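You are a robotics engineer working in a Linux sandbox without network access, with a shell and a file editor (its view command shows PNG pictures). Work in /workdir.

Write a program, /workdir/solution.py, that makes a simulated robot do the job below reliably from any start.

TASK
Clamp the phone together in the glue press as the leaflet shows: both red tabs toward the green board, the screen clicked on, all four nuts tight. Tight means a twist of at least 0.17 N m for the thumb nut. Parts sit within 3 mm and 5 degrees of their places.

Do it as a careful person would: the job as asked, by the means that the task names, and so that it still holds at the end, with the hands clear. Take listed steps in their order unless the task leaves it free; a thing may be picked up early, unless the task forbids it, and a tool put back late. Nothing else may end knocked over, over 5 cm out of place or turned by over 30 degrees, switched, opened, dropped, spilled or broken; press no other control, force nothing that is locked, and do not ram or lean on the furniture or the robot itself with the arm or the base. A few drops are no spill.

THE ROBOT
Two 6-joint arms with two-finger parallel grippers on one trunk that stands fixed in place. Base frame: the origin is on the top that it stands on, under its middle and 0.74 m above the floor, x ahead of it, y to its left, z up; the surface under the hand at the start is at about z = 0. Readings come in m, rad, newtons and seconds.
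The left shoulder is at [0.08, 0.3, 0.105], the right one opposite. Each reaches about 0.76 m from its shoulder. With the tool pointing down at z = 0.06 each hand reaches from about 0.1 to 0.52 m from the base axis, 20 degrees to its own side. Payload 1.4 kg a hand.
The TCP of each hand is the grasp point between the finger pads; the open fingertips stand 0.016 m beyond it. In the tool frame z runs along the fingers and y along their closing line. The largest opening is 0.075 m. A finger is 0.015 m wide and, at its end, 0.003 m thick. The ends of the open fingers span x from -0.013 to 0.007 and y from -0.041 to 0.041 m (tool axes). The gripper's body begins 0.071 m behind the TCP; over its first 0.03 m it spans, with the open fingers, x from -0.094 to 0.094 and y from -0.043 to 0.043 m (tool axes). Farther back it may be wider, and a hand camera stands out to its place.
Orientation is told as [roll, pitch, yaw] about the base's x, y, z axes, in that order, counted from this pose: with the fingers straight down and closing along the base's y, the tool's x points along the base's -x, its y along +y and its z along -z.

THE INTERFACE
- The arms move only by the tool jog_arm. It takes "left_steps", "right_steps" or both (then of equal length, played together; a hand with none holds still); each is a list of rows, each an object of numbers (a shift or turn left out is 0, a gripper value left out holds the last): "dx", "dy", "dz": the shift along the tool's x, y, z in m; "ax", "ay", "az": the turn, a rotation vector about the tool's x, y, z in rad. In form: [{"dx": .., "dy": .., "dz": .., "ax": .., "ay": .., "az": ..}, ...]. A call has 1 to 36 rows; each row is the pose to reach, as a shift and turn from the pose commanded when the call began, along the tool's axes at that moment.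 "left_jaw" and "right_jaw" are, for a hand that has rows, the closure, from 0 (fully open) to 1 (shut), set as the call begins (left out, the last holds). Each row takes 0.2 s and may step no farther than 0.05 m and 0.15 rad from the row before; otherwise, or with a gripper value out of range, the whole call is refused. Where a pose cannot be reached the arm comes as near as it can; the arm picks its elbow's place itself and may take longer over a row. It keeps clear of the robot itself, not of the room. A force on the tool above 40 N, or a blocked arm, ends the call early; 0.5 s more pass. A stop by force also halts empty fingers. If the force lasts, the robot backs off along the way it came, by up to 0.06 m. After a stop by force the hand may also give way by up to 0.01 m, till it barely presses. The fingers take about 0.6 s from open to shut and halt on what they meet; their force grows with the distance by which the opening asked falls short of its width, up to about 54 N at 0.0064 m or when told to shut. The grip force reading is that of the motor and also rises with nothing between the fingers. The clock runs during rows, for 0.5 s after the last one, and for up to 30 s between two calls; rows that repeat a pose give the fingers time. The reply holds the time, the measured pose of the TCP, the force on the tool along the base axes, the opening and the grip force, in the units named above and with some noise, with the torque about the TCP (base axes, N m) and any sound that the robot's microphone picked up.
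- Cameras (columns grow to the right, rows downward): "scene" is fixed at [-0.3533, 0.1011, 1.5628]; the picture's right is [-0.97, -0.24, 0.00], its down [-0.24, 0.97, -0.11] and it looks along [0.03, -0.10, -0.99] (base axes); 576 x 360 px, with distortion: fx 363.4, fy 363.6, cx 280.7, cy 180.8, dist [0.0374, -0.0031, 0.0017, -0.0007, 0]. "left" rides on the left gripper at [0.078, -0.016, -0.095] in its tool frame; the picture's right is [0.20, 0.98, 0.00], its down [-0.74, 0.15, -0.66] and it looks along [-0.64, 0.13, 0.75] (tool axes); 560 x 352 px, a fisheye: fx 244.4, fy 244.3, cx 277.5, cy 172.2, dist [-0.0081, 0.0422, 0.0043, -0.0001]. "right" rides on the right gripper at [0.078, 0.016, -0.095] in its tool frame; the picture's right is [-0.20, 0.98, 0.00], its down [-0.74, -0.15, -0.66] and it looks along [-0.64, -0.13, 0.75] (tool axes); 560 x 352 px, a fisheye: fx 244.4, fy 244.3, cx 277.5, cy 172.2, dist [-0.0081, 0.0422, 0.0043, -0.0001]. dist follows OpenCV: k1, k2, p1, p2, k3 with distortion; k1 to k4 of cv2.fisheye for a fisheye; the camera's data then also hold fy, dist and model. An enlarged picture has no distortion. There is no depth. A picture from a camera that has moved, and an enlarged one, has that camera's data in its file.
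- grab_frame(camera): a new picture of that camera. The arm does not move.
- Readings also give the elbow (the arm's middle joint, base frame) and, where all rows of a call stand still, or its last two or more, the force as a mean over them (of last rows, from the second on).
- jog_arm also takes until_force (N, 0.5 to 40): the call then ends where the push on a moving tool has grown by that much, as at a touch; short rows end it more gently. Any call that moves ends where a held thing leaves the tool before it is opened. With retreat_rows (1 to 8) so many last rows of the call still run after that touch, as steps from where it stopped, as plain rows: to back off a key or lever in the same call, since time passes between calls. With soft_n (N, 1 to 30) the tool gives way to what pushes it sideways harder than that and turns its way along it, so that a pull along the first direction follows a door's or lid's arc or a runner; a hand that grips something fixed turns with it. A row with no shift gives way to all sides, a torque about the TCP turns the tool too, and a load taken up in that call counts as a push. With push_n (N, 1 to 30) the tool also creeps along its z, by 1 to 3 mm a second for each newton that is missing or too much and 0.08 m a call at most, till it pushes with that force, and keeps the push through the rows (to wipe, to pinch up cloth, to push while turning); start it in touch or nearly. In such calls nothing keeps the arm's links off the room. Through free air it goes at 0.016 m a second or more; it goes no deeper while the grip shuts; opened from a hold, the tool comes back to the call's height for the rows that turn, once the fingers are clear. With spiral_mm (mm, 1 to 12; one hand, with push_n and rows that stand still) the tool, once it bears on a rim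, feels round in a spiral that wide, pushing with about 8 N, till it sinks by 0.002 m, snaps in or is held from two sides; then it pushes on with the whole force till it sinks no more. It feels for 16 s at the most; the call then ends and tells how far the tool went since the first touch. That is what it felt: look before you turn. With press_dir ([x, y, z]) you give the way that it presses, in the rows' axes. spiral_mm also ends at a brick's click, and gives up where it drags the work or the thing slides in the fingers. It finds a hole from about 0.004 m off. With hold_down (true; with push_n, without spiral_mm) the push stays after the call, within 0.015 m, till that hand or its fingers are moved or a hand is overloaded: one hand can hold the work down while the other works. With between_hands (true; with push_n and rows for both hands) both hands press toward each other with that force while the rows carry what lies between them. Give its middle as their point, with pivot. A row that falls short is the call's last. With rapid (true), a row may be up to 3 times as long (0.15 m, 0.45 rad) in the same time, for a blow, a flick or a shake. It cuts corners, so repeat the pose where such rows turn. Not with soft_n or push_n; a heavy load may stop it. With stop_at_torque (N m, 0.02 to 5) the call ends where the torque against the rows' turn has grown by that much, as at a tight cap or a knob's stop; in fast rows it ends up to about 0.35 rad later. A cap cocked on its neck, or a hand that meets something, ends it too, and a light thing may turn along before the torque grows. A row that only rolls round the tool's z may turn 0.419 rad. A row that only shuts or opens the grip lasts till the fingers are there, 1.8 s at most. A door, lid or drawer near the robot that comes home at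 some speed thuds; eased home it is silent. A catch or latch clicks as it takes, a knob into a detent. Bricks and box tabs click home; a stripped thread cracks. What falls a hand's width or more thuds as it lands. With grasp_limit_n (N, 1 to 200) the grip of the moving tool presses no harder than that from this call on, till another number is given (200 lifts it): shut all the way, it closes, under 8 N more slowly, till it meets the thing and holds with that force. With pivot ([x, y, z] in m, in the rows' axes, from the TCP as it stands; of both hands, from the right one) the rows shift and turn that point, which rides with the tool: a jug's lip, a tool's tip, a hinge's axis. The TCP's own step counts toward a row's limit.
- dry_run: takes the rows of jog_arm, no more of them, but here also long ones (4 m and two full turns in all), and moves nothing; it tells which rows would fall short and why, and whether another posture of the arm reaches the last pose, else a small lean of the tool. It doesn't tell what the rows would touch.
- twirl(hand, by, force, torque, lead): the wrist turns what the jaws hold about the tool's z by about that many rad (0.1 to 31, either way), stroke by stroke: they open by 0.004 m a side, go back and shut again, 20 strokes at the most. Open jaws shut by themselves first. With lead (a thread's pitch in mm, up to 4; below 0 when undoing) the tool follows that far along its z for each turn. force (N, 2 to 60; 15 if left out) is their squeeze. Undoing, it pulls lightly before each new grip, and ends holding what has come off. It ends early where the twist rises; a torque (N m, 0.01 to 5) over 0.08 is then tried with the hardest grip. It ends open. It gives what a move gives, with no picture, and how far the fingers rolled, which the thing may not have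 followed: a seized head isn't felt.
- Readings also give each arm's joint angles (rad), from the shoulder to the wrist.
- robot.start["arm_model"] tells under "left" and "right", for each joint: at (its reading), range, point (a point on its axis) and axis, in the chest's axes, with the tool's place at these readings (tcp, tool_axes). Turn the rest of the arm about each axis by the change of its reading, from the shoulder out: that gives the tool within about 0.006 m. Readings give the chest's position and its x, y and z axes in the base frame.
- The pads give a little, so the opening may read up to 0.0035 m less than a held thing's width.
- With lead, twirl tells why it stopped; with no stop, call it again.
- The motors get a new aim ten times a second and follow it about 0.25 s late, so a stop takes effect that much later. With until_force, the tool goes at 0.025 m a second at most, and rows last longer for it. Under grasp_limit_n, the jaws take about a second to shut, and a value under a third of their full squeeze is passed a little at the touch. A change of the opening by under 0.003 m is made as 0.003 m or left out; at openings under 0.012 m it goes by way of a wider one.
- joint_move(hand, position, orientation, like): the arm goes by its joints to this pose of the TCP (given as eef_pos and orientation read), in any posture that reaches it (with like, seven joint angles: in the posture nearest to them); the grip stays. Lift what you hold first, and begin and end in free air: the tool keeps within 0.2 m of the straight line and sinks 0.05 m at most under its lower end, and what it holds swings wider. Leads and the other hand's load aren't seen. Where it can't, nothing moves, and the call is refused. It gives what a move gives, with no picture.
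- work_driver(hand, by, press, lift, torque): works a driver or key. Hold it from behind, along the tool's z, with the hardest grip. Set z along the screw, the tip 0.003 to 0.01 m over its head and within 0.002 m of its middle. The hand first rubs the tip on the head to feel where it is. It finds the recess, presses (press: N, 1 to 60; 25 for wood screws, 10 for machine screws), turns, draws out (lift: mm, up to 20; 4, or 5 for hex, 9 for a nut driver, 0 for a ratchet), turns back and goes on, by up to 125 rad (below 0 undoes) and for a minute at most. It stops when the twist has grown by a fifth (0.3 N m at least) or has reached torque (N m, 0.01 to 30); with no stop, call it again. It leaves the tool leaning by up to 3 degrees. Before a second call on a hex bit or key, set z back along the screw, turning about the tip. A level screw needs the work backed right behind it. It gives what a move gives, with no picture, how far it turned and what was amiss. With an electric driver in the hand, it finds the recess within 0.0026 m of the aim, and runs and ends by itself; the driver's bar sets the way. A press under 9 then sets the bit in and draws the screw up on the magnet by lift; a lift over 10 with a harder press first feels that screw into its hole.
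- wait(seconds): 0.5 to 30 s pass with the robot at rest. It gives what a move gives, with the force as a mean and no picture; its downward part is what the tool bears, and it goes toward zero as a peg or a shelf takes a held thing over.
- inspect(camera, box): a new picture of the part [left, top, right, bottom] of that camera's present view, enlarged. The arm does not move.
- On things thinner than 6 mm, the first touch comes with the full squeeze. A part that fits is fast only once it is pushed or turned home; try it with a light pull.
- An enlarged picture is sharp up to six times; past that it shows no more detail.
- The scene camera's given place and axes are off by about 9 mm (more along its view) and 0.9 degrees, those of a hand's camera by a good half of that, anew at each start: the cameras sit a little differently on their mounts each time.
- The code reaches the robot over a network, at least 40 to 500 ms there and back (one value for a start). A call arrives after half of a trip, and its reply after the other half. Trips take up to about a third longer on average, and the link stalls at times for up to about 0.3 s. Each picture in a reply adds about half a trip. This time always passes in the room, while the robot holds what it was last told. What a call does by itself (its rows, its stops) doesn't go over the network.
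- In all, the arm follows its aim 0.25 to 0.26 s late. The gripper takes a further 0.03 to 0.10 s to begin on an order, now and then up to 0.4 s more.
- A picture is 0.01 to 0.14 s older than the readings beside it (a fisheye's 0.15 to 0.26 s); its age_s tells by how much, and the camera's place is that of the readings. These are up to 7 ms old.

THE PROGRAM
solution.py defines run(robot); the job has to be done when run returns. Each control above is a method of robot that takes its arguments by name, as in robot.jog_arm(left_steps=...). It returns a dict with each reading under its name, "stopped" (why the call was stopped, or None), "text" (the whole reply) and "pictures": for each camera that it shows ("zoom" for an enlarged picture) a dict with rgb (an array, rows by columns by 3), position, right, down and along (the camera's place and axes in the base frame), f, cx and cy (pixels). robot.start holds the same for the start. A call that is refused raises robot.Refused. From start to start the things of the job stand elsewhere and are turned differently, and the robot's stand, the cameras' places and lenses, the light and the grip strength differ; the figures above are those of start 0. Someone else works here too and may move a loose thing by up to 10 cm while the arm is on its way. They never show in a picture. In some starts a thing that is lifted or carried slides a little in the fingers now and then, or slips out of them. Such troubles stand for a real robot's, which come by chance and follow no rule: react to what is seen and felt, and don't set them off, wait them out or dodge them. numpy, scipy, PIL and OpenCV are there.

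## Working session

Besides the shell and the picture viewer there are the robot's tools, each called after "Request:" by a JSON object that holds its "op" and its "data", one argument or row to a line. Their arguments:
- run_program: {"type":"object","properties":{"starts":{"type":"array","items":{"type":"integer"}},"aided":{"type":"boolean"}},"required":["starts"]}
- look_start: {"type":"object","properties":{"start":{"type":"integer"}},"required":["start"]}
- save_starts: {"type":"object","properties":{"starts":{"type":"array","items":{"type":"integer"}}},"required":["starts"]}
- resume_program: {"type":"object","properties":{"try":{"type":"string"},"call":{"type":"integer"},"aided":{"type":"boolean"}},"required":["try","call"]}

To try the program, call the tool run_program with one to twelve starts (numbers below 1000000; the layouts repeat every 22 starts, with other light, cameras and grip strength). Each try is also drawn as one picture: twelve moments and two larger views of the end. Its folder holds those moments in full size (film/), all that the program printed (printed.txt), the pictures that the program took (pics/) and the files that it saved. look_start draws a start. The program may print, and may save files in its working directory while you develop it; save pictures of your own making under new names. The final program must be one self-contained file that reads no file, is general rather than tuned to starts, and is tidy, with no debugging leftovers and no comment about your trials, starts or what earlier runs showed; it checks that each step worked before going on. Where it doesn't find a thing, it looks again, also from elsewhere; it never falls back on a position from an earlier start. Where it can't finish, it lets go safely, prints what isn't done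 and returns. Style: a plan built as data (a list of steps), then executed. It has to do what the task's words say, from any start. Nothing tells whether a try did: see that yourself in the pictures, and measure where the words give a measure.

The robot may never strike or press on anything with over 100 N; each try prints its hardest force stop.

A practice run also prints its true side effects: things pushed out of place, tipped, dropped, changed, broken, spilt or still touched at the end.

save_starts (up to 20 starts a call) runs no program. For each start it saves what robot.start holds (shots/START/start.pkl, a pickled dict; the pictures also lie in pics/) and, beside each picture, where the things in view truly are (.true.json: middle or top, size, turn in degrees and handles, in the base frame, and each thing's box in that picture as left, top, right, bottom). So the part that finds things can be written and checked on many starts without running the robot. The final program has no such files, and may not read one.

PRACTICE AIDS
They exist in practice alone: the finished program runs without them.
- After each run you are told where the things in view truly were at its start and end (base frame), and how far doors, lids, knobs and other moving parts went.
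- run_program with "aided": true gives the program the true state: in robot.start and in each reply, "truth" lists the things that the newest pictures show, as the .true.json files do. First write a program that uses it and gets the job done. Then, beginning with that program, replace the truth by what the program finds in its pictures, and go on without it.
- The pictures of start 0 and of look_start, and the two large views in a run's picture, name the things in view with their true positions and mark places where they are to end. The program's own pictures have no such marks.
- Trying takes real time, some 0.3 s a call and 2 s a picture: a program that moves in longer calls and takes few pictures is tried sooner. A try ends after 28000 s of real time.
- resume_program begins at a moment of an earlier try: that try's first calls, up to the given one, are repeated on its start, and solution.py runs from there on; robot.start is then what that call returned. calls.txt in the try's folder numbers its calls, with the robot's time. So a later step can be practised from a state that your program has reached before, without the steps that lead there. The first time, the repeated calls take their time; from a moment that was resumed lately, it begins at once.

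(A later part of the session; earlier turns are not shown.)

View /workdir/tmp/a.png

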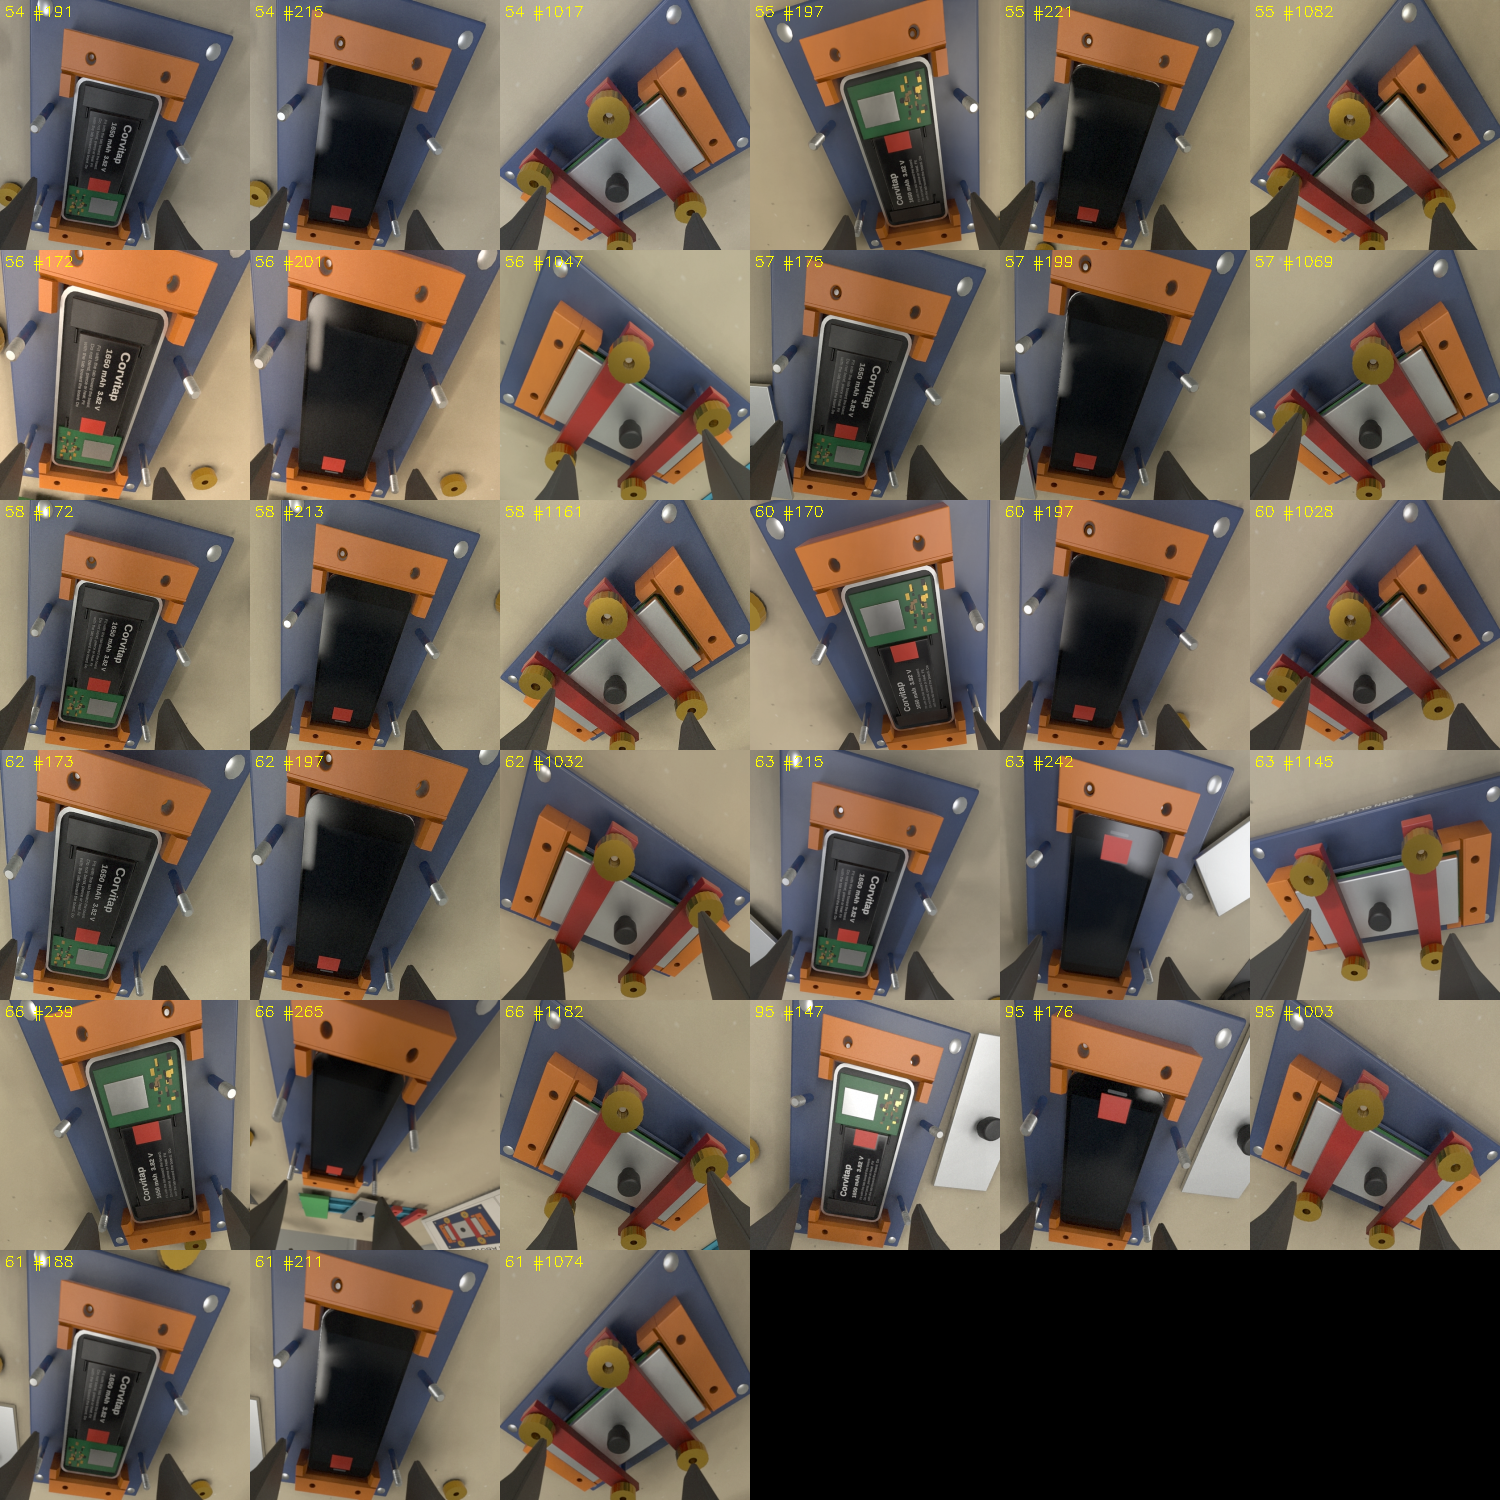

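```bash
cd /workdir && cat dev/full.py dev/build.sh; sed -n 1870,2060p solution.py; sed -n 2385,2450p solution.py
```

```text
def job(robot, state=None):
    global W
    worker, plan = state or (Worker(robot), make_plan()); W = worker
    while plan:
        name, method, *arguments = plan[0]
        say('=====', name, 'cpu %.0f' % _tm.process_time())
        if not attempt(getattr(Worker, method.__name__), worker, *arguments, tries=8, mend=worker.recover):
            break
        plan.pop(0); checkpoint((worker, plan)); ROBOT.save() if ROBOT.real else None
    attempt(worker.withdraw, tries=2, mend=worker.recover)
    say("Not done: " + "; ".join(step[0] for step in plan[:2]) if plan else "DONE", 'cpu %.0f' % _tm.process_time())
def run(robot): logged_run(robot, job)
#!/bin/sh
cd /workdir; cat dev/p[0-9]*.py dev/wrap.py "$@" > solution.py; python -c "import ast;ast.parse(open('solution.py').read())"
class Worker:
    """Carries out the steps of the plan."""

    def __init__(self, robot):
        self.bench = Bench(robot)
        self.planner = Planner(self.bench)

    def get_ready(self):
        self.bench.survey()

    def recover(self):
        """After a trouble: sets down what is held, or notes where it was lost, and lifts the empty hands."""
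        bench = self.bench
        for arm in bench.arms:
            if arm.parked or bench.press is None:
                continue
            arm.relax()
            if arm.load and arm.holds():
                self.set_aside(arm, self.planner.resting_place(arm))
            elif arm.load:
                thing, arm.load = arm.load, None
                thing.pose = arm.tool() @ arm.grip
                bench.miss(thing)
            elif arm.opening > 2 * MM:
                arm.shift_jaws(arm.opening + RELEASE)
            bench.drive(arm, bench.aloft(arm, arm.joints), **arm.jaw(WIDEST))
            if bench.ready:
                bench.notice(arm.look())

    def withdraw(self):
        for arm in self.bench.arms:
            self.bench.park(arm)

    def place_of(self, seat):
        """The seat's pose in the frame of the press."""
        if seat.on is None:
            return seat.pose
        below = inverse(self.bench.press.pose) @ seat.on.thing.pose
        return flat(*below[:2, 3], 0, yaw_of(below)) @ seat.pose

    def way_to(self, seat):
        """A function that gives the best grasp that brings a thing straight to the seat, or None."""
        goals = self.planner.turns(seat.kind, raised(self.bench.press.pose @ self.place_of(seat), seat.drop))
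        suits = (self.can_turn(seat) if seat.kind is NUT
                 else lambda arm, goal, grip: seat.kind.span(grip) == seat.kind.width)
        return functools.partial(self.planner.direct, goals=goals, suits=suits)

    def choose(self, kind, way):
        """The next grasp to make, and whether it takes a thing of the kind straight on that way."""
        self.bench.find(kind)
        self.planner.known = {}
        for _ in range(60):
            grasp, direct = self.next_grasp(kind, way)
            if self.planner.vetted(grasp):
                return grasp, direct
        raise Trouble(f"the {kind.name} lies too near to the robot")

    def next_grasp(self, kind, way):
        """The best grasp that takes a thing of the kind on that way, or else the one that clears the way for it."""
        bench, planner = self.bench, self.planner
        grasps = filter(None, map(way, bench.loose(kind)))
        grasp = min(grasps, key=lambda grasp: grasp.cost + 10 * len(self.lying_on(grasp.thing)), default=None)
        direct = grasp is not None
        for thing in bench.loose(kind):
            grasp = grasp or planner.relay(thing, way)
        for _ in range(3):
            if grasp is None:
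                break
            hindrances = self.lying_on(grasp.thing) + grasp.hindrances
            if direct:
                hindrances += [thing for thing in bench.loose() if thing is not grasp.thing
                               and min(thing.clearance(kind.model, raised(grasp.goal, lift))
                                       for lift in (0, 0.01)) < 3 * MM]
            if not hindrances:
                return grasp, direct
            grasp, direct = planner.relay(hindrances[0]), False
        raise Trouble(f"there is no way to take the {kind.name}")

    def lying_on(self, thing):
        """The loose things that would be lifted along with it."""
        model, top = thing.kind.model, carry(thing.pose, thing.kind.model.middle)[2]
        return [other for other in self.bench.loose()
                if carry(other.pose, other.kind.model.middle)[2] > top and other is not thing
                and min(other.clearance(model, raised(thing.pose, lift * MM)) for lift in (2, 4, 7)) < -0.5 * MM]

    def fetch(self, kind, way, again=False):
        """Ends with a thing of the kind in one hand, held for that way, and returns the grasp. Clears what hinders.

        The first time, a thing whose print isn't known well is laid on the table for a better look.
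        """
        bench, self.planner.loyalty = self.bench, 0.4
        grasp, direct = self.choose(kind, way)
        for number in range(10):
            arm = grasp.arm
            aim = grasp.thing.pose
            above = bench.aloft(arm, arm.solve(aim @ grasp.hold))
            bench.travel(arm, above, **arm.jaw(WIDEST))
            view = arm.look()
            bench.notice(view)
            self.planner.loyalty += 0.8
            grasp, direct = self.choose(kind, way)
            thing = grasp.thing
            if grasp.arm is arm and (plainly_shows(view, thing.kind, thing.pose, bench.scene(thing))
                                     or number and norm(gap(thing.pose, aim)[:3]) < 0.005):
                self.take(grasp)
                if direct and (bench.knows_well(kind) or again or number > 3):
                    return grasp
                self.set_aside(arm, self.planner.resting_place(arm) if direct else grasp.goal)
                self.planner.loyalty = 0.4
                grasp, direct = self.choose(kind, way)
        raise Trouble(f"the {kind.name} could not be fetched")

    def take(self, grasp):
        """Looks closely at the thing from just above, comes down on it, and grips it."""
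        bench, arm, thing, kind = self.bench, grasp.arm, grasp.thing, grasp.thing.kind
        self.planner.failures.append((kind, arm, thing.pose @ grasp.hold))
        lift = kind.model.high[2] - kind.tips + 0.009
        bench.travel(arm, arm.nearest(thing.pose @ raised(grasp.hold, lift)), **arm.jaw(grasp.opening))
        view = arm.look(carry(thing.pose, kind.model.corners * 1.1 + np.sign(kind.model.corners) * 3 * MM))
        fit = fit_loose(view, kind, thing.pose, bench.scene(thing))
        if kind.upright is NUT:
            bench.check_side(view, thing, fit)
        if fit:
            bench.learn_print(view, thing, fit)
        if not bench.sharpen(view, thing, fit) or fit.support < 0.55:
            thing.merit = 0.0
            raise Trouble(f"the {kind.name} is not where it was")
        moved, thing.pose, thing.trusted = gap(fit.pose, thing.pose), fit.pose, True
        if norm(moved[:2]) > 0.012 or norm(moved[3:]) > 0.35:
            raise Trouble(f"the {kind.name} lies a little off")
        arm.glide(arm.nearest(thing.pose @ raised(grasp.hold, lift - 4 * MM), arm.joints))
        arm.get_down(thing.pose @ grasp.hold, kind)
        arm.shift_jaws(0, grasp_limit_n=kind.squeeze)
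        arm.load, arm.grip = thing, squared(inverse(arm.tool()) @ thing.pose, grasp.grip)
        arm.first_grip = arm.grip
        if not arm.holds():
            arm.load = None
            raise Trouble(f"the fingers have missed the {kind.name}")
        arm.rise(0.012)
        self.planner.failures.pop()

    def sight_load(self, arm, view):
        """Fits the held thing in a picture from its hand. The farther it seems to have slid, the clearer it must be."""
        thing, tool = arm.load, arm.tool()
        turn, fits = np.kron(np.eye(2), tool[:3, :3]), []
        for size in (1, 4, 10):
            spread = np.array([1.2 * MM * size, 0.5 * MM, 1.2 * MM * size, 0.012, 0.03 * size, 0.012])
            fits.append(fit_closely([view], thing.kind.model, tool @ arm.first_grip,
                                    turn @ np.diag(spread ** 2) @ turn.T, self.bench.scene(thing),
                                    3 * MM * size ** 0.7))
        ranked = sorted(fits, key=lambda fit: 4 * fits.index(fit) - fit.weight)
        for fit in ranked if thing.kind in self.bench.prints else ranked[:1]:
            slide = gap(inverse(tool) @ self.bench.sharpen(view, thing, fit).pose, arm.first_grip)
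            if fit.support > np.interp(norm(slide * LEVER), [2 * MM, 8 * MM], [0.6, 0.82]) and fit.count >= 25:
                arm.grip = inverse(tool) @ fit.pose
                return
        raise Trouble(f"the {thing.kind.name} does not sit in the fingers as it should")

    def let_go(self, arm):
        thing, arm.load = arm.load, None
        thing.pose = arm.tool() @ arm.grip
        arm.shift_jaws(thing.kind.span(arm.grip) + RELEASE)
        arm.rise(thing.kind.model.high[2] - thing.kind.tips + 0.006)
        return thing

    def set_aside(self, arm, spot):
        tool = spot @ inverse(arm.grip)
        self.bench.travel(arm, arm.nearest(raised(tool, 0.012)))
        arm.reach(arm.nearest(raised(tool, max(0.5 * MM, MM - arm.load.kind.tips)), arm.joints))
        self.let_go(arm).pose = spot

    def survey_press(self, arm, around):
        """An enlarged picture around these points, and the pose in which this hand now sees the press."""
        whole, view = arm.look(), arm.look(around)
        press = self.bench.sight_press(arm, [view, whole])
        if press is None:
            raise Trouble("the press does not show where it should")
        return view, press

    def insert(self, grasp, seat):
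        """Brings the held thing over its seat, lines it up by sight, and lowers it in. Returns where the seat is."""
        bench, arm = self.bench, grasp.arm
        place = inverse(bench.press.pose) @ raised(grasp.goal, -seat.drop)
        hover, press = seat.gate + 0.008, bench.press.pose

        def aim(height):
            goal = press @ raised(place, height)
            return arm.nearest(goal @ inverse(arm.grip), None if height == hover else arm.joints)

        def height_now():
            return (inverse(press @ place) @ arm.tool() @ arm.grip)[2, 3]
def squared(seen, planned):
    """The grip once the closing fingers have centred the thing and turned it to face them."""
    step = gap(seen, planned)
    return nudged(planned, step * [1, 0, 1, 0, 1, 0])


def press_marks(place):
    """Points of the press around a place in it, that a picture of that place should take in."""
    points = np.array([(x, y, 0.02) for x in (-0.05, 0.05) for y in (-0.06, 0.06)])
    return points + [0.7, 0, 0] * place[:3, 3]


# ---------------------------------------------------------------- the plan

def make_plan():
    """The steps in the leaflet's order, each as (what it does, the Worker's method, its arguments)."""
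    stops = [Seat(STOP, side * PIN_X, 0, 12, side * 90, 10.1) for side in (1, -1)]
    body = Seat(BODY, 0, 0, 20, 0, 18, 0.3)
    battery = Seat(BATTERY, -10.5, 0, 21.5, 0, 4, on=body, shallow=True, strict=(2.4, 1.3, 2.4))
    screen = Seat(SCREEN, 0, 0, 28, 0, 10, 0.3, on=body)
    pad = Seat(PAD, 0, 0, 28.5, 0, 9.5, 0.5, strict=(1.5, 3.2, 3))
    plate = Seat(PLATE, 0, 0, 36.5, 0, 1.5, 0.5, strict=(1.6, 3.2, 3))
    bars = [Seat(BAR, side * STUD_X, 0, 42.5, 90, 16.5, 3.5) for side in (1, -1)]
    studs = [Stud(x * STUD_X, y * STUD_Y) for x, y in ((1, 1), (-1, -1), (1, -1), (-1, 1))]
    return [
        ("find the press and the parts", Worker.get_ready),
        *((f"put end stop {n} on its pins", Worker.fit_part, seat) for n, seat in enumerate(stops, 1)),
        ("lay the phone body between the stops", Worker.fit_part, body),
        ("lay the battery in, its tab toward the board", Worker.fit_part, battery),
        ("lay the screen on, its tab toward the board", Worker.fit_part, screen),
        ("click the screen on", Worker.click, screen, battery),
        ("lay the pad on the screen", Worker.fit_part, pad),
        ("lay the pressure plate on the pad", Worker.fit_part, plate),
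        *((f"put clamp bar {n} over its studs", Worker.fit_part, seat) for n, seat in enumerate(bars, 1)),
        *((f"screw nut {n} on", Worker.run_down, stud) for n, stud in enumerate(studs, 1)),
        ("tighten the nuts, crosswise", Worker.tighten, studs),
        ("look the work over", Worker.inspect_work, [*stops, plate]),
    ]


def attempt(action, *arguments, tries=1, mend=None):
    """Runs the action until it works, and returns whether it has.

    Whatever goes wrong, be it a Trouble, a refused call or a failed fit, is followed by mend.
    """
    for _ in range(tries):
        try:
            action(*arguments)
            return True
        except Exception as trouble:
            print(f"Trouble: {trouble}.")
            if mend:
                attempt(mend, tries=3)
    return False


def run(robot):
    worker, plan = Worker(robot), make_plan()
    while plan:
        _, method, *arguments = plan[0]
        if not attempt(method, worker, *arguments, tries=8, mend=worker.recover):
            break
        plan.pop(0)
    if worker.bench.press and not attempt(worker.withdraw, tries=2, mend=worker.recover):
        plan.append(("draw the hands back",))
    print("Not done: " + "; ".join(step[0] for step in plan) + "." if plan else "The phone is clamped in the press.")
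```

```bash
cd /workdir && sed 's/    while plan:/    del plan[3:]\n    while plan:/' dev/full.py > tmp/short3.py && dev/build.sh tmp/short3.py && sed -n 328,403p tmp/final_v2.py && sed -n 1590,1828p tmp/final_v2.py
```

```text
class Kind:
    """A sort of thing. Lengths are in mm, and the fingers close along the thing's own y.

    colours are those that it is found by; the first shows as a patch of about that area around
    spot. symmetry tells how often it fits in a full turn (0: round). The fingers squeeze it
    with that many newtons where it has that width, with their tips at that height over its foot.
    A thing that has tumbled is a sort of its own; upright tells which sort it was.
    """

    def __init__(self, name, solids, colours, spot, area, symmetry, width=0.0, tips=0.0, squeeze=0.0,
                 round_grip=False, spacing=1.5, upright=None):
        self.name, self.model, self.upright = name, Model(list(solids), spacing), upright or self
        self.colours, self.spot, self.area = colours, np.array(spot) * MM, area * MM ** 2
        self.symmetry, self.round_grip = symmetry, round_grip
        self.width, self.tips, self.squeeze = width * MM, tips * MM, squeeze
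        self.colour = self.upright.colours[0]
        self.patch = np.vstack([solid.corners for solid in self.model.solids if solid.colour == colours[0]])
        self.length = self.model.high[0] - self.model.low[0]

    def span(self, grip):
        """How wide it is between the fingers in this grip. It is taken by its ends only to be moved aside."""
        return self.width if self.round_grip or abs(grip[1, 1]) > 0.7 else self.length


PRESS = Kind("glue press", press_solids(), ("blue",), (0, 0, 12), 21000, 2, spacing=2.0)
LEAFLET = Kind("leaflet", [Solid(layers((rectangle(420, 193), 0), (rectangle(420, 2, y=39), 265)), "grey")],
               ("grey",), (0, 0, 130), 80000, 2, spacing=6.0)
STOP = Kind("end stop", stop_solids(), ("orange",), (0, 2, 20), 2200, 1, 19.9, 8, 45)
BODY = Kind("phone body", body_solids(), ("green", "inside"), (39, 0, 3.5), 1100, 1, 58.6, 1.2, 25)
BATTERY = Kind("battery", battery_solids(), ("red", "black"), (26.1, 0, 4.5), 240, 1, 36.1, 0.8, 25)
SCREEN = Kind("screen", screen_solids(), ("red", "black"), (47, 0, 2), 260, 1, 58.1, -1.5, 20)
PAD = Kind("pad", [slab(122, 56.9, 0, 7.8, 1.5, "green")], ("green",), (0, 0, 7), 7000, 2, 56.9, 1.5, 15)
PLATE = Kind("pressure plate", plate_solids(), ("black", "grey"), (0, 0, 20), 330, 2, 17.7, 11, 45, True)
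BAR = Kind("clamp bar", bar_solids(), ("red",), (0, 0, 8), 2400, 2, 17.8, 1.6, 50)
NUT = Kind("thumb nut", nut_solids(), ("brass",), (0, 0, 11), 500, 0, 23.6, 3.5, 30, True, spacing=1.0)
UPTURNED_NUT = Kind("upturned nut", upturned_nut_solids(), ("brass",), (0, 0, 7.4), 500, 0,
                    23.6, 2.5, 30, True, 1.0, NUT)
LYING_NUT = Kind("lying nut", lying_nut_solids(), ("knurl",), (0, 0, 14), 400, 1, 23.6, 5, 30, False, 1.0, NUT)
STOCK = {STOP: 2, BODY: 1, BATTERY: 1, SCREEN: 1, PAD: 1, PLATE: 1, BAR: 2, NUT: 4}


def finger_section(height, front, back, inner, outer, opening, side):
    return [(x, side * (opening / 2 + y), TIP - height) for x in (front, back) for y in (inner, outer)]


@functools.lru_cache(maxsize=None)
def hand_model(opening, tips_only=False):
    """The gripper in its tool frame, opened by that many mm."""
    sections = [(0, 5.5, -4.3, 0.1, 2.2), (1, 6, -5.5, -0.2, 2.6), (21, 6.4, -23.3, 0.05, 5.9),
                (42, 8, -39, 1, 13), (62, 10, -66, 3, 23), (76, 12, -96, 3, 26)]
    solids = []
    for side in (1, -1):
        rings = [finger_section(*section, opening, side) for section in sections]
        solids.append(Solid(rings[0] + rings[1] + rings[2], "black", "upper"))
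        if not tips_only:
            solids += [Solid(lower + upper, "black") for lower, upper in zip(rings[2:], rings[3:])]
    if tips_only:
        return Model(solids, 0.7)
    solids += [prism(rectangle(110, 124, -41), -100, -60, "black"), prism(rectangle(34, 64, 80), -116, -90, "black"),
               prism(circle(76, -44, sides=8), -150, -100, "black"),
               prism(circle(140, -44, sides=8), -280, -150, "black")]
    return Model(solids, 3.0)


# ---------------------------------------------------------------- pictures

HUES = {"red": (357, 13, 0.5), "orange": (24, 10, 0.6), "brass": (45, 11, 0.56),
        "green": (130, 35, 0.3), "blue": (224, 19, 0.27)}
SHADES = {*HUES, "knurl", "black", "inside", "grey"}
GLOSSY = ["red", "orange"]
TABLE_COLOUR = np.array([165, 155, 130], np.float32)


def ramp(value, low, high):
    return np.clip((value - low) / (high - low), 0, 1)


def between(arm, start, end, stride=0.04):
    """Joint angles on the direct way from start to end, a row apart; without the start."""
    step = gap(arm.tool(end), arm.tool(start))
    turn = max(np.abs(end - start).max(), norm(step[3:]))
    count = int(max(norm(step[:3]) / stride, abs(end - start)[0] / 0.11, turn / 0.13)) + 1
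    return [start + (end - start) * (k + 1) / count for k in range(count)]


def straight(arm, start, end):
    """Joint angles that keep the tool on the straight line from start to end; without the start."""
    if start is end:
        return []
    origin, step, path = arm.tool(start), gap(arm.tool(end), arm.tool(start)), between(arm, start, end, 0.02)
    return [arm.nearest(nudged(origin, step * (k + 1) / len(path)), joints) for k, joints in enumerate(path)]
# ---------------------------------------------------------------- choosing a grasp

RELEASE = 6 * MM
NEAR, SNUG = 6 * MM, 1.2 * MM
STEEPEST = 38


@functools.lru_cache(maxsize=None)
def holds(kind):
    """Ways to hold a kind of thing, cheapest first: (cost, the tool's pose in the thing's frame, the grip).

    The grip is the thing's pose in the tool's frame once the fingers have squared it up.
    """
    count = 16 if kind.round_grip else 4 if kind.length < WIDEST - RELEASE else 2
    spins = np.arange(count) * 2 * np.pi / count
    slides = (0,) if kind.upright is NUT or kind.round_grip else (0, 0.006, -0.006, 0.013, -0.013)
    pitches = np.radians([0, 9, -9, 18, -18, 28, -28, STEEPEST, -STEEPEST])
    rolls = (0, 0.14, -0.14) if kind.width < 0.025 else (0,)
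    found = []
    for spin, slide, pitch, roll in itertools.product(spins, slides, pitches, rolls):
        def tool(lean):
            axes = rotation((0, 0, spin)) @ rotation((lean, 0, 0)) @ rotation((0, pitch, 0)) @ DOWN
            height = kind.tips + 5 * MM * abs(np.sin(pitch)) + (kind.width / 2 + NEAR) * abs(np.sin(lean))
            return frame(carry(flat(yaw=spin), (slide, 0, height)) - TIP * MM * axes[:, 2], axes)

        span = kind.span(tool(0))
        if clearance(hand_model(round(span / MM) + 10), tool(roll), kind.model, np.eye(4)) > SNUG:
            cost = 2.5 * abs(pitch) + 50 * abs(slide) + 9 * abs(roll) + 1.5 * (span > kind.width)
            found.append((cost, tool(roll), inverse(tool(0))))
    return sorted(found, key=lambda hold: hold[0])


class Stance:
    """How one arm comes down to a pose of its tool: at what cost, and which loose things hinder it."""

    def __init__(self, cost, hindrances, opening):
        self.cost, self.hindrances, self.opening = cost, hindrances, opening


class Grasp:
    """One way to take a thing and bring it to a goal."""

    def __init__(self, arm, thing, hold, grip, goal, take, put, cost):
        self.arm, self.thing, self.hold, self.grip, self.goal = arm, thing, hold, grip, goal
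        self.opening, self.hindrances = take.opening, take.hindrances + put.hindrances
        self.cost = cost + take.cost + put.cost


class Planner:
    """Finds grasps that are within reach and keep the hand clear of everything else."""

    def __init__(self, bench):
        self.bench, self.failures, self.barred, self.known, self.loyalty = bench, [], [], {}, 0.4

    def stance(self, arm, tool, thing, openings, rise=0.035):
        """The best Stance, from that far above, for this pose of the tool with one of these openings; or None."""
        key = arm, thing, (tool.round(4) + 0.0).tobytes(), rise, *openings
            self.known[key] = self.find_stance(arm, tool, thing, openings, rise)
        if self.known[key] and any(other is arm and norm(gap(tool, pose) * LEVER) < 2.5 * MM
                                   for other, pose in self.barred):
            return None

    def vetted(self, grasp):
        """Whether the robot allows both ends of the grasp. An end that it doesn't allow is barred from then on."""
        for tool in (grasp.thing.pose @ grasp.hold, grasp.goal @ inverse(grasp.grip)):
            if not self.bench.allows(grasp.arm, tool):
                self.barred.append((grasp.arm, tool))
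                return False
        return True

    def find_stance(self, arm, tool, thing, openings, rise):
        bench = self.bench
        joints = arm.solve(tool) if norm(tool[:2, 3] - arm.points[0, :2]) < 0.62 else None
        above = None if joints is None else arm.solve(raised(tool, rise), joints)
        if above is None:
            return None
        spare = min(arm.spare(joints), arm.spare(above))
        outer, inner = np.min([(bench.outer_room(arm, q), bench.inner_room(arm, q))
                               for q in (joints, above, bench.aloft(arm, above))], axis=0)
        if spare < 0.03 or outer < 5 * MM or inner < -0.015:
            return None
        others = [other for other in (bench.press, *bench.things)
                  if other is not thing and norm(other.pose[:3, 3] - tool[:3, 3]) < other.kind.model.radius + 0.16]
        options = []
        for order, opening in enumerate(openings):
            hand = hand_model(round(opening / MM))
            gaps = [min(other.clearance(hand, raised(tool, lift)) for lift in (2.5 * MM, 0.012)) for other in others]
            close = [other for other, size in zip(others, gaps) if size < SNUG]
            if all(other in bench.loose() for other in close):
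                cost = (0.4 * order + 10 * len(close) + 300 * max(0, NEAR - min(gaps, default=1))
                        + 4 * self.clutter(tool, opening) + 6 * self.overhangs(hand, tool) + 3 * bench.balked(arm, tool)
                        + 8 * max(0, 0.15 - spare) + 100 * max(0, 0.025 - min(outer, inner)))
                options.append(Stance(cost, close, opening))
        return min(options, key=lambda option: option.cost, default=None)

    def clutter(self, tool, opening):
        """The share of the ground under low fingertips that has not been seen bare."""
        if carry(tool, (0, 0, TIP * MM))[2] > 0.009:
            return 0.0
        tips = carry(tool, [(0, side * (opening / 2 + 2 * MM), TIP * MM) for side in (1, -1)])
        under = [norm(self.bench.cells[:, :2] - tip[:2]) < 6 * MM for tip in tips]
        return max(1 - self.bench.bare[cells].mean() if cells.any() else 0 for cells in under)

    def overhangs(self, hand, tool):
        """Whether the body of a leaning hand comes low over ground that has not been seen bare."""
        points = carry(tool, hand.shell[hand.shell[:, 2] < -0.015])
        under = self.bench.cell_index.query(points[points[:, 2] < 0.023, :2])[1]
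        return np.sum(~self.bench.bare[under]) > 0.05 * len(under)

    def taking(self, arm, thing, pose, hold):
        openings = [min(WIDEST, thing.kind.span(hold) + spare) for spare in (0.014, 0.007)]
        return self.stance(arm, pose @ hold, thing, openings)

    def putting(self, arm, thing, goal, grip):
        """The Stance at the goal. Over a stud the wrist is near its limit, so there it may lean on its way down."""
        rise = 0 if thing.kind is NUT and goal[2, 3] > 0.05 else 0.035
        return self.stance(arm, goal @ inverse(grip), thing, [thing.kind.span(grip) + RELEASE], rise)

    def handicap(self, arm, thing, hold):
        """What it costs to change arms, and to repeat a grasp that has failed."""
        repeats = sum(kind is thing.kind and hand is arm and norm(gap(thing.pose @ hold, tool) * LEVER) < 0.01
                      for kind, hand, tool in self.failures)
        return self.loyalty * arm.parked + 1.5 * repeats

    def direct(self, thing, goals, suits=lambda arm, goal, grip: True):
        """The cheapest Grasp that brings the thing to one of the goals, or None."""
        best = None
        for (cost, hold, grip), arm in itertools.product(holds(thing.kind), self.bench.arms):
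            cost += self.handicap(arm, thing, hold)
            if best and cost >= best.cost or not any(suits(arm, goal, grip) for goal in goals):
                continue
            take = self.taking(arm, thing, thing.pose, hold)
            for goal in goals if take and not (best and cost + take.cost >= best.cost) else ():
                put = suits(arm, goal, grip) and self.putting(arm, thing, goal, grip)
                if put and (best is None or cost + take.cost + put.cost < best.cost):
                    best = Grasp(arm, thing, hold, grip, goal, take, put, cost)
                if put and put.cost < 0.01:
                    break
        return best

    def tipping(self, thing):
        """A Grasp that sets a tumbled nut down so steeply that it falls a quarter turn toward upright, or None.

        The hand leans one way to take it, and as far the other way to let it go.
        """
        takes = []
        for (cost, hold, grip), arm in itertools.product(holds(thing.kind), self.bench.arms):
            lean = hold[:2, 2] / np.sin(np.radians(STEEPEST))
            if abs(hold[2, 1]) < 0.01 and (-lean[0] if thing.kind.symmetry else norm(lean)) > 0.99:
                take = self.taking(arm, thing, thing.pose, hold)
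                takes += [(self.handicap(arm, thing, hold), arm, hold, grip, take)] if take else []
        for cost, arm, hold, grip, take in sorted(takes, key=lambda option: option[0] + option[-1].cost)[:6]:
            facing = flat(yaw=-np.arctan2(-hold[1, 2], -hold[0, 2]))
            tipped = frame(axes=rotation((0, -2 * np.radians(STEEPEST), 0))) @ facing
            corners = carry(tipped, thing.kind.model.corners)
            tipped[:3, 3] = -np.r_[corners[:, :2].mean(0), corners[:, 2].min()]
            spots = (pose for spot in self.free_spots(thing, 0.04) for pose in self.turns(thing.kind, spot))
            for spot in itertools.islice(spots, 800):
                put = self.putting(arm, thing, spot @ tipped, grip)
                if put and put.cost < 1.5:
                    return Grasp(arm, thing, hold, grip, spot @ tipped, take, put, cost)
        return None

    def free_spots(self, thing, room=0.014):
        """Level poses for the thing on bare table, that far from all else, the nearest to the press first."""
        bench, model = self.bench, thing.kind.model
        covered = bench.cells[~bench.bare]
        covered = covered[model.distance(carry(inverse(thing.pose), covered + (0, 0, thing.pose[2, 3] + MM))) > 0.004]
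        middle = (bench.press.pose[:3, 3] + (0.26, 0, 0)) / 2
        for point in sorted(table_grid(0.03), key=lambda point: norm(point - middle)):
            nearby = covered[norm(covered - point) < model.radius + 0.015]
            for yaw in np.arange(8 if thing.kind.symmetry else 1) * np.pi / 4 if point[0] > 0.08 else ():
                pose = flat(*point, yaw)
                inside = model.distance(carry(inverse(pose), nearby + (0, 0, MM))) < 0.01 if len(nearby) else []
                if np.sum(inside) < 4 and all(clearance(model, pose, *other) > room for other in bench.scene(thing)):
                    yield pose

    def relay(self, thing, way=None):
        """A Grasp that sets the thing on a free spot; with way, on one from which way(thing) finds a further Grasp."""
        best, count = None, 0
        for spot in itertools.islice(self.free_spots(thing), 120):
            first = self.direct(thing, self.turns(thing.kind, spot))
            start, thing.pose = thing.pose, spot
            second = first and way and way(thing)
            thing.pose = start
            if first and (second or not way):
                cost, count = first.cost + (second.cost if way else 0), count + 1
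                if best is None or cost < best[0]:
                    best = cost, first
                if cost < 2 + 0.5 * count:
                    break

    def resting_place(self, arm):
        """A free spot on which the arm can set down what it holds."""
        self.known = {}
        for spot in itertools.islice(self.free_spots(arm.load), 200):
            for pose in self.turns(arm.load.kind, spot):
                put = self.putting(arm, arm.load, pose, arm.grip)
                if put and put.cost < 2:
                    return pose
        raise Trouble(f"there is no room to set the {arm.load.kind.name} down")

    @staticmethod
    def turns(kind, pose):
        """The poses in which the thing would sit the same."""
        count = kind.symmetry or 16
        return [pose @ flat(yaw=2 * np.pi * k / count) for k in range(count)]


# ---------------------------------------------------------------- taking and putting

SLACK = 2.2 * MM
PITCH, TURN_STEP, AROUND_NUT = 1.0 * MM, 0.135, 0.038
# Heights of a nut's foot: where its thread begins, and just free of its bar.
NUT_START, NUT_FREE = 58.45 * MM, 52.85 * MM
# How far the nuts go down in one round of tightening, and how far off their heights may look in a picture.
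NUT_ROUND, NUT_DOUBT = 0.17 * MM, 1.8 * MM
# The twist that the nuts are given, in N m. Each loses some of it as the others are turned.
TIGHT = 0.31
```

Request:
{"op": "run_program", "data": {
  "starts": [59],
  "aided": true
}}

```text
start 59: the program ran to its end; ended at 278 s after 111 calls; force stops 0; side effects: none; picture: runs/033_start59/film.png
truly, at the start (base frame, m): end stop middle [0.436, 0.129, 0.013], turned -152.0 degrees; end stop middle [0.475, -0.018, 0.013], turned 11.0 degrees; open phone body middle [0.202, 0.377, 0.015], turned -107.0 degrees; slim battery middle [0.278, 0.202, 0.014], turned 17.0 degrees; press pad middle [0.24, -0.135, 0.016], turned -95.0 degrees; pressure plate middle [0.332, -0.143, 0.025], turned -95.0 degrees; clamp bar middle [0.404, -0.149, 0.017], turned -5.0 degrees; clamp bar middle [0.454, -0.154, 0.017], turned -5.0 degrees; replacement screen middle [0.293, 0.349, 0.013], turned -107.0 degrees; thumb nut middle [0.384, 0.057, 0.007], turned 173.0 degrees; thumb nut middle [0.14, 0.226, 0.007], turned -164.0 degrees; thumb nut middle [0.335, -0.008, 0.007], turned -57.0 degrees; thumb nut middle [0.407, 0.204, 0.007], turned -168.0 degrees; parts rest middle [0.29, 0.349, 0.006], turned -107.0 degrees; parts rest middle [0.342, -0.144, 0.006], turned -95.0 degrees; leaflet middle [0.614, 0.11, 0.133], turned -90.0 degrees
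truly, at the end (base frame, m): end stop middle [0.265, 0.043, 0.025], turned -90.0 degrees; end stop middle [0.265, 0.177, 0.025], turned 90.0 degrees; open phone body middle [0.202, 0.377, 0.015], turned -107.0 degrees; slim battery middle [0.269, -0.031, 0.002], turned 3.0 degrees; press pad middle [0.24, -0.135, 0.016], turned -95.0 degrees; pressure plate middle [0.332, -0.143, 0.025], turned -95.0 degrees; clamp bar middle [0.404, -0.149, 0.017], turned -5.0 degrees; clamp bar middle [0.454, -0.154, 0.017], turned -5.0 degrees; replacement screen middle [0.293, 0.349, 0.013], turned -107.0 degrees; thumb nut middle [0.384, 0.057, 0.007], turned 173.0 degrees; thumb nut middle [0.14, 0.226, 0.007], turned -164.0 degrees; thumb nut middle [0.335, -0.008, 0.007], turned -57.0 degrees; thumb nut middle [0.407, 0.204, 0.007], turned -168.0 degrees; cracked lcd middle [0.24, 0.62, 0.015], turned -90.0 degrees; parts rest middle [0.24, 0.62, 0.006], turned -90.0 degrees; parts rest middle [0.29, 0.349, 0.006], turned -107.0 degrees
Trouble: the battery is not in the fingers.
[#111 t=278 r=552] DONE cpu 123
```

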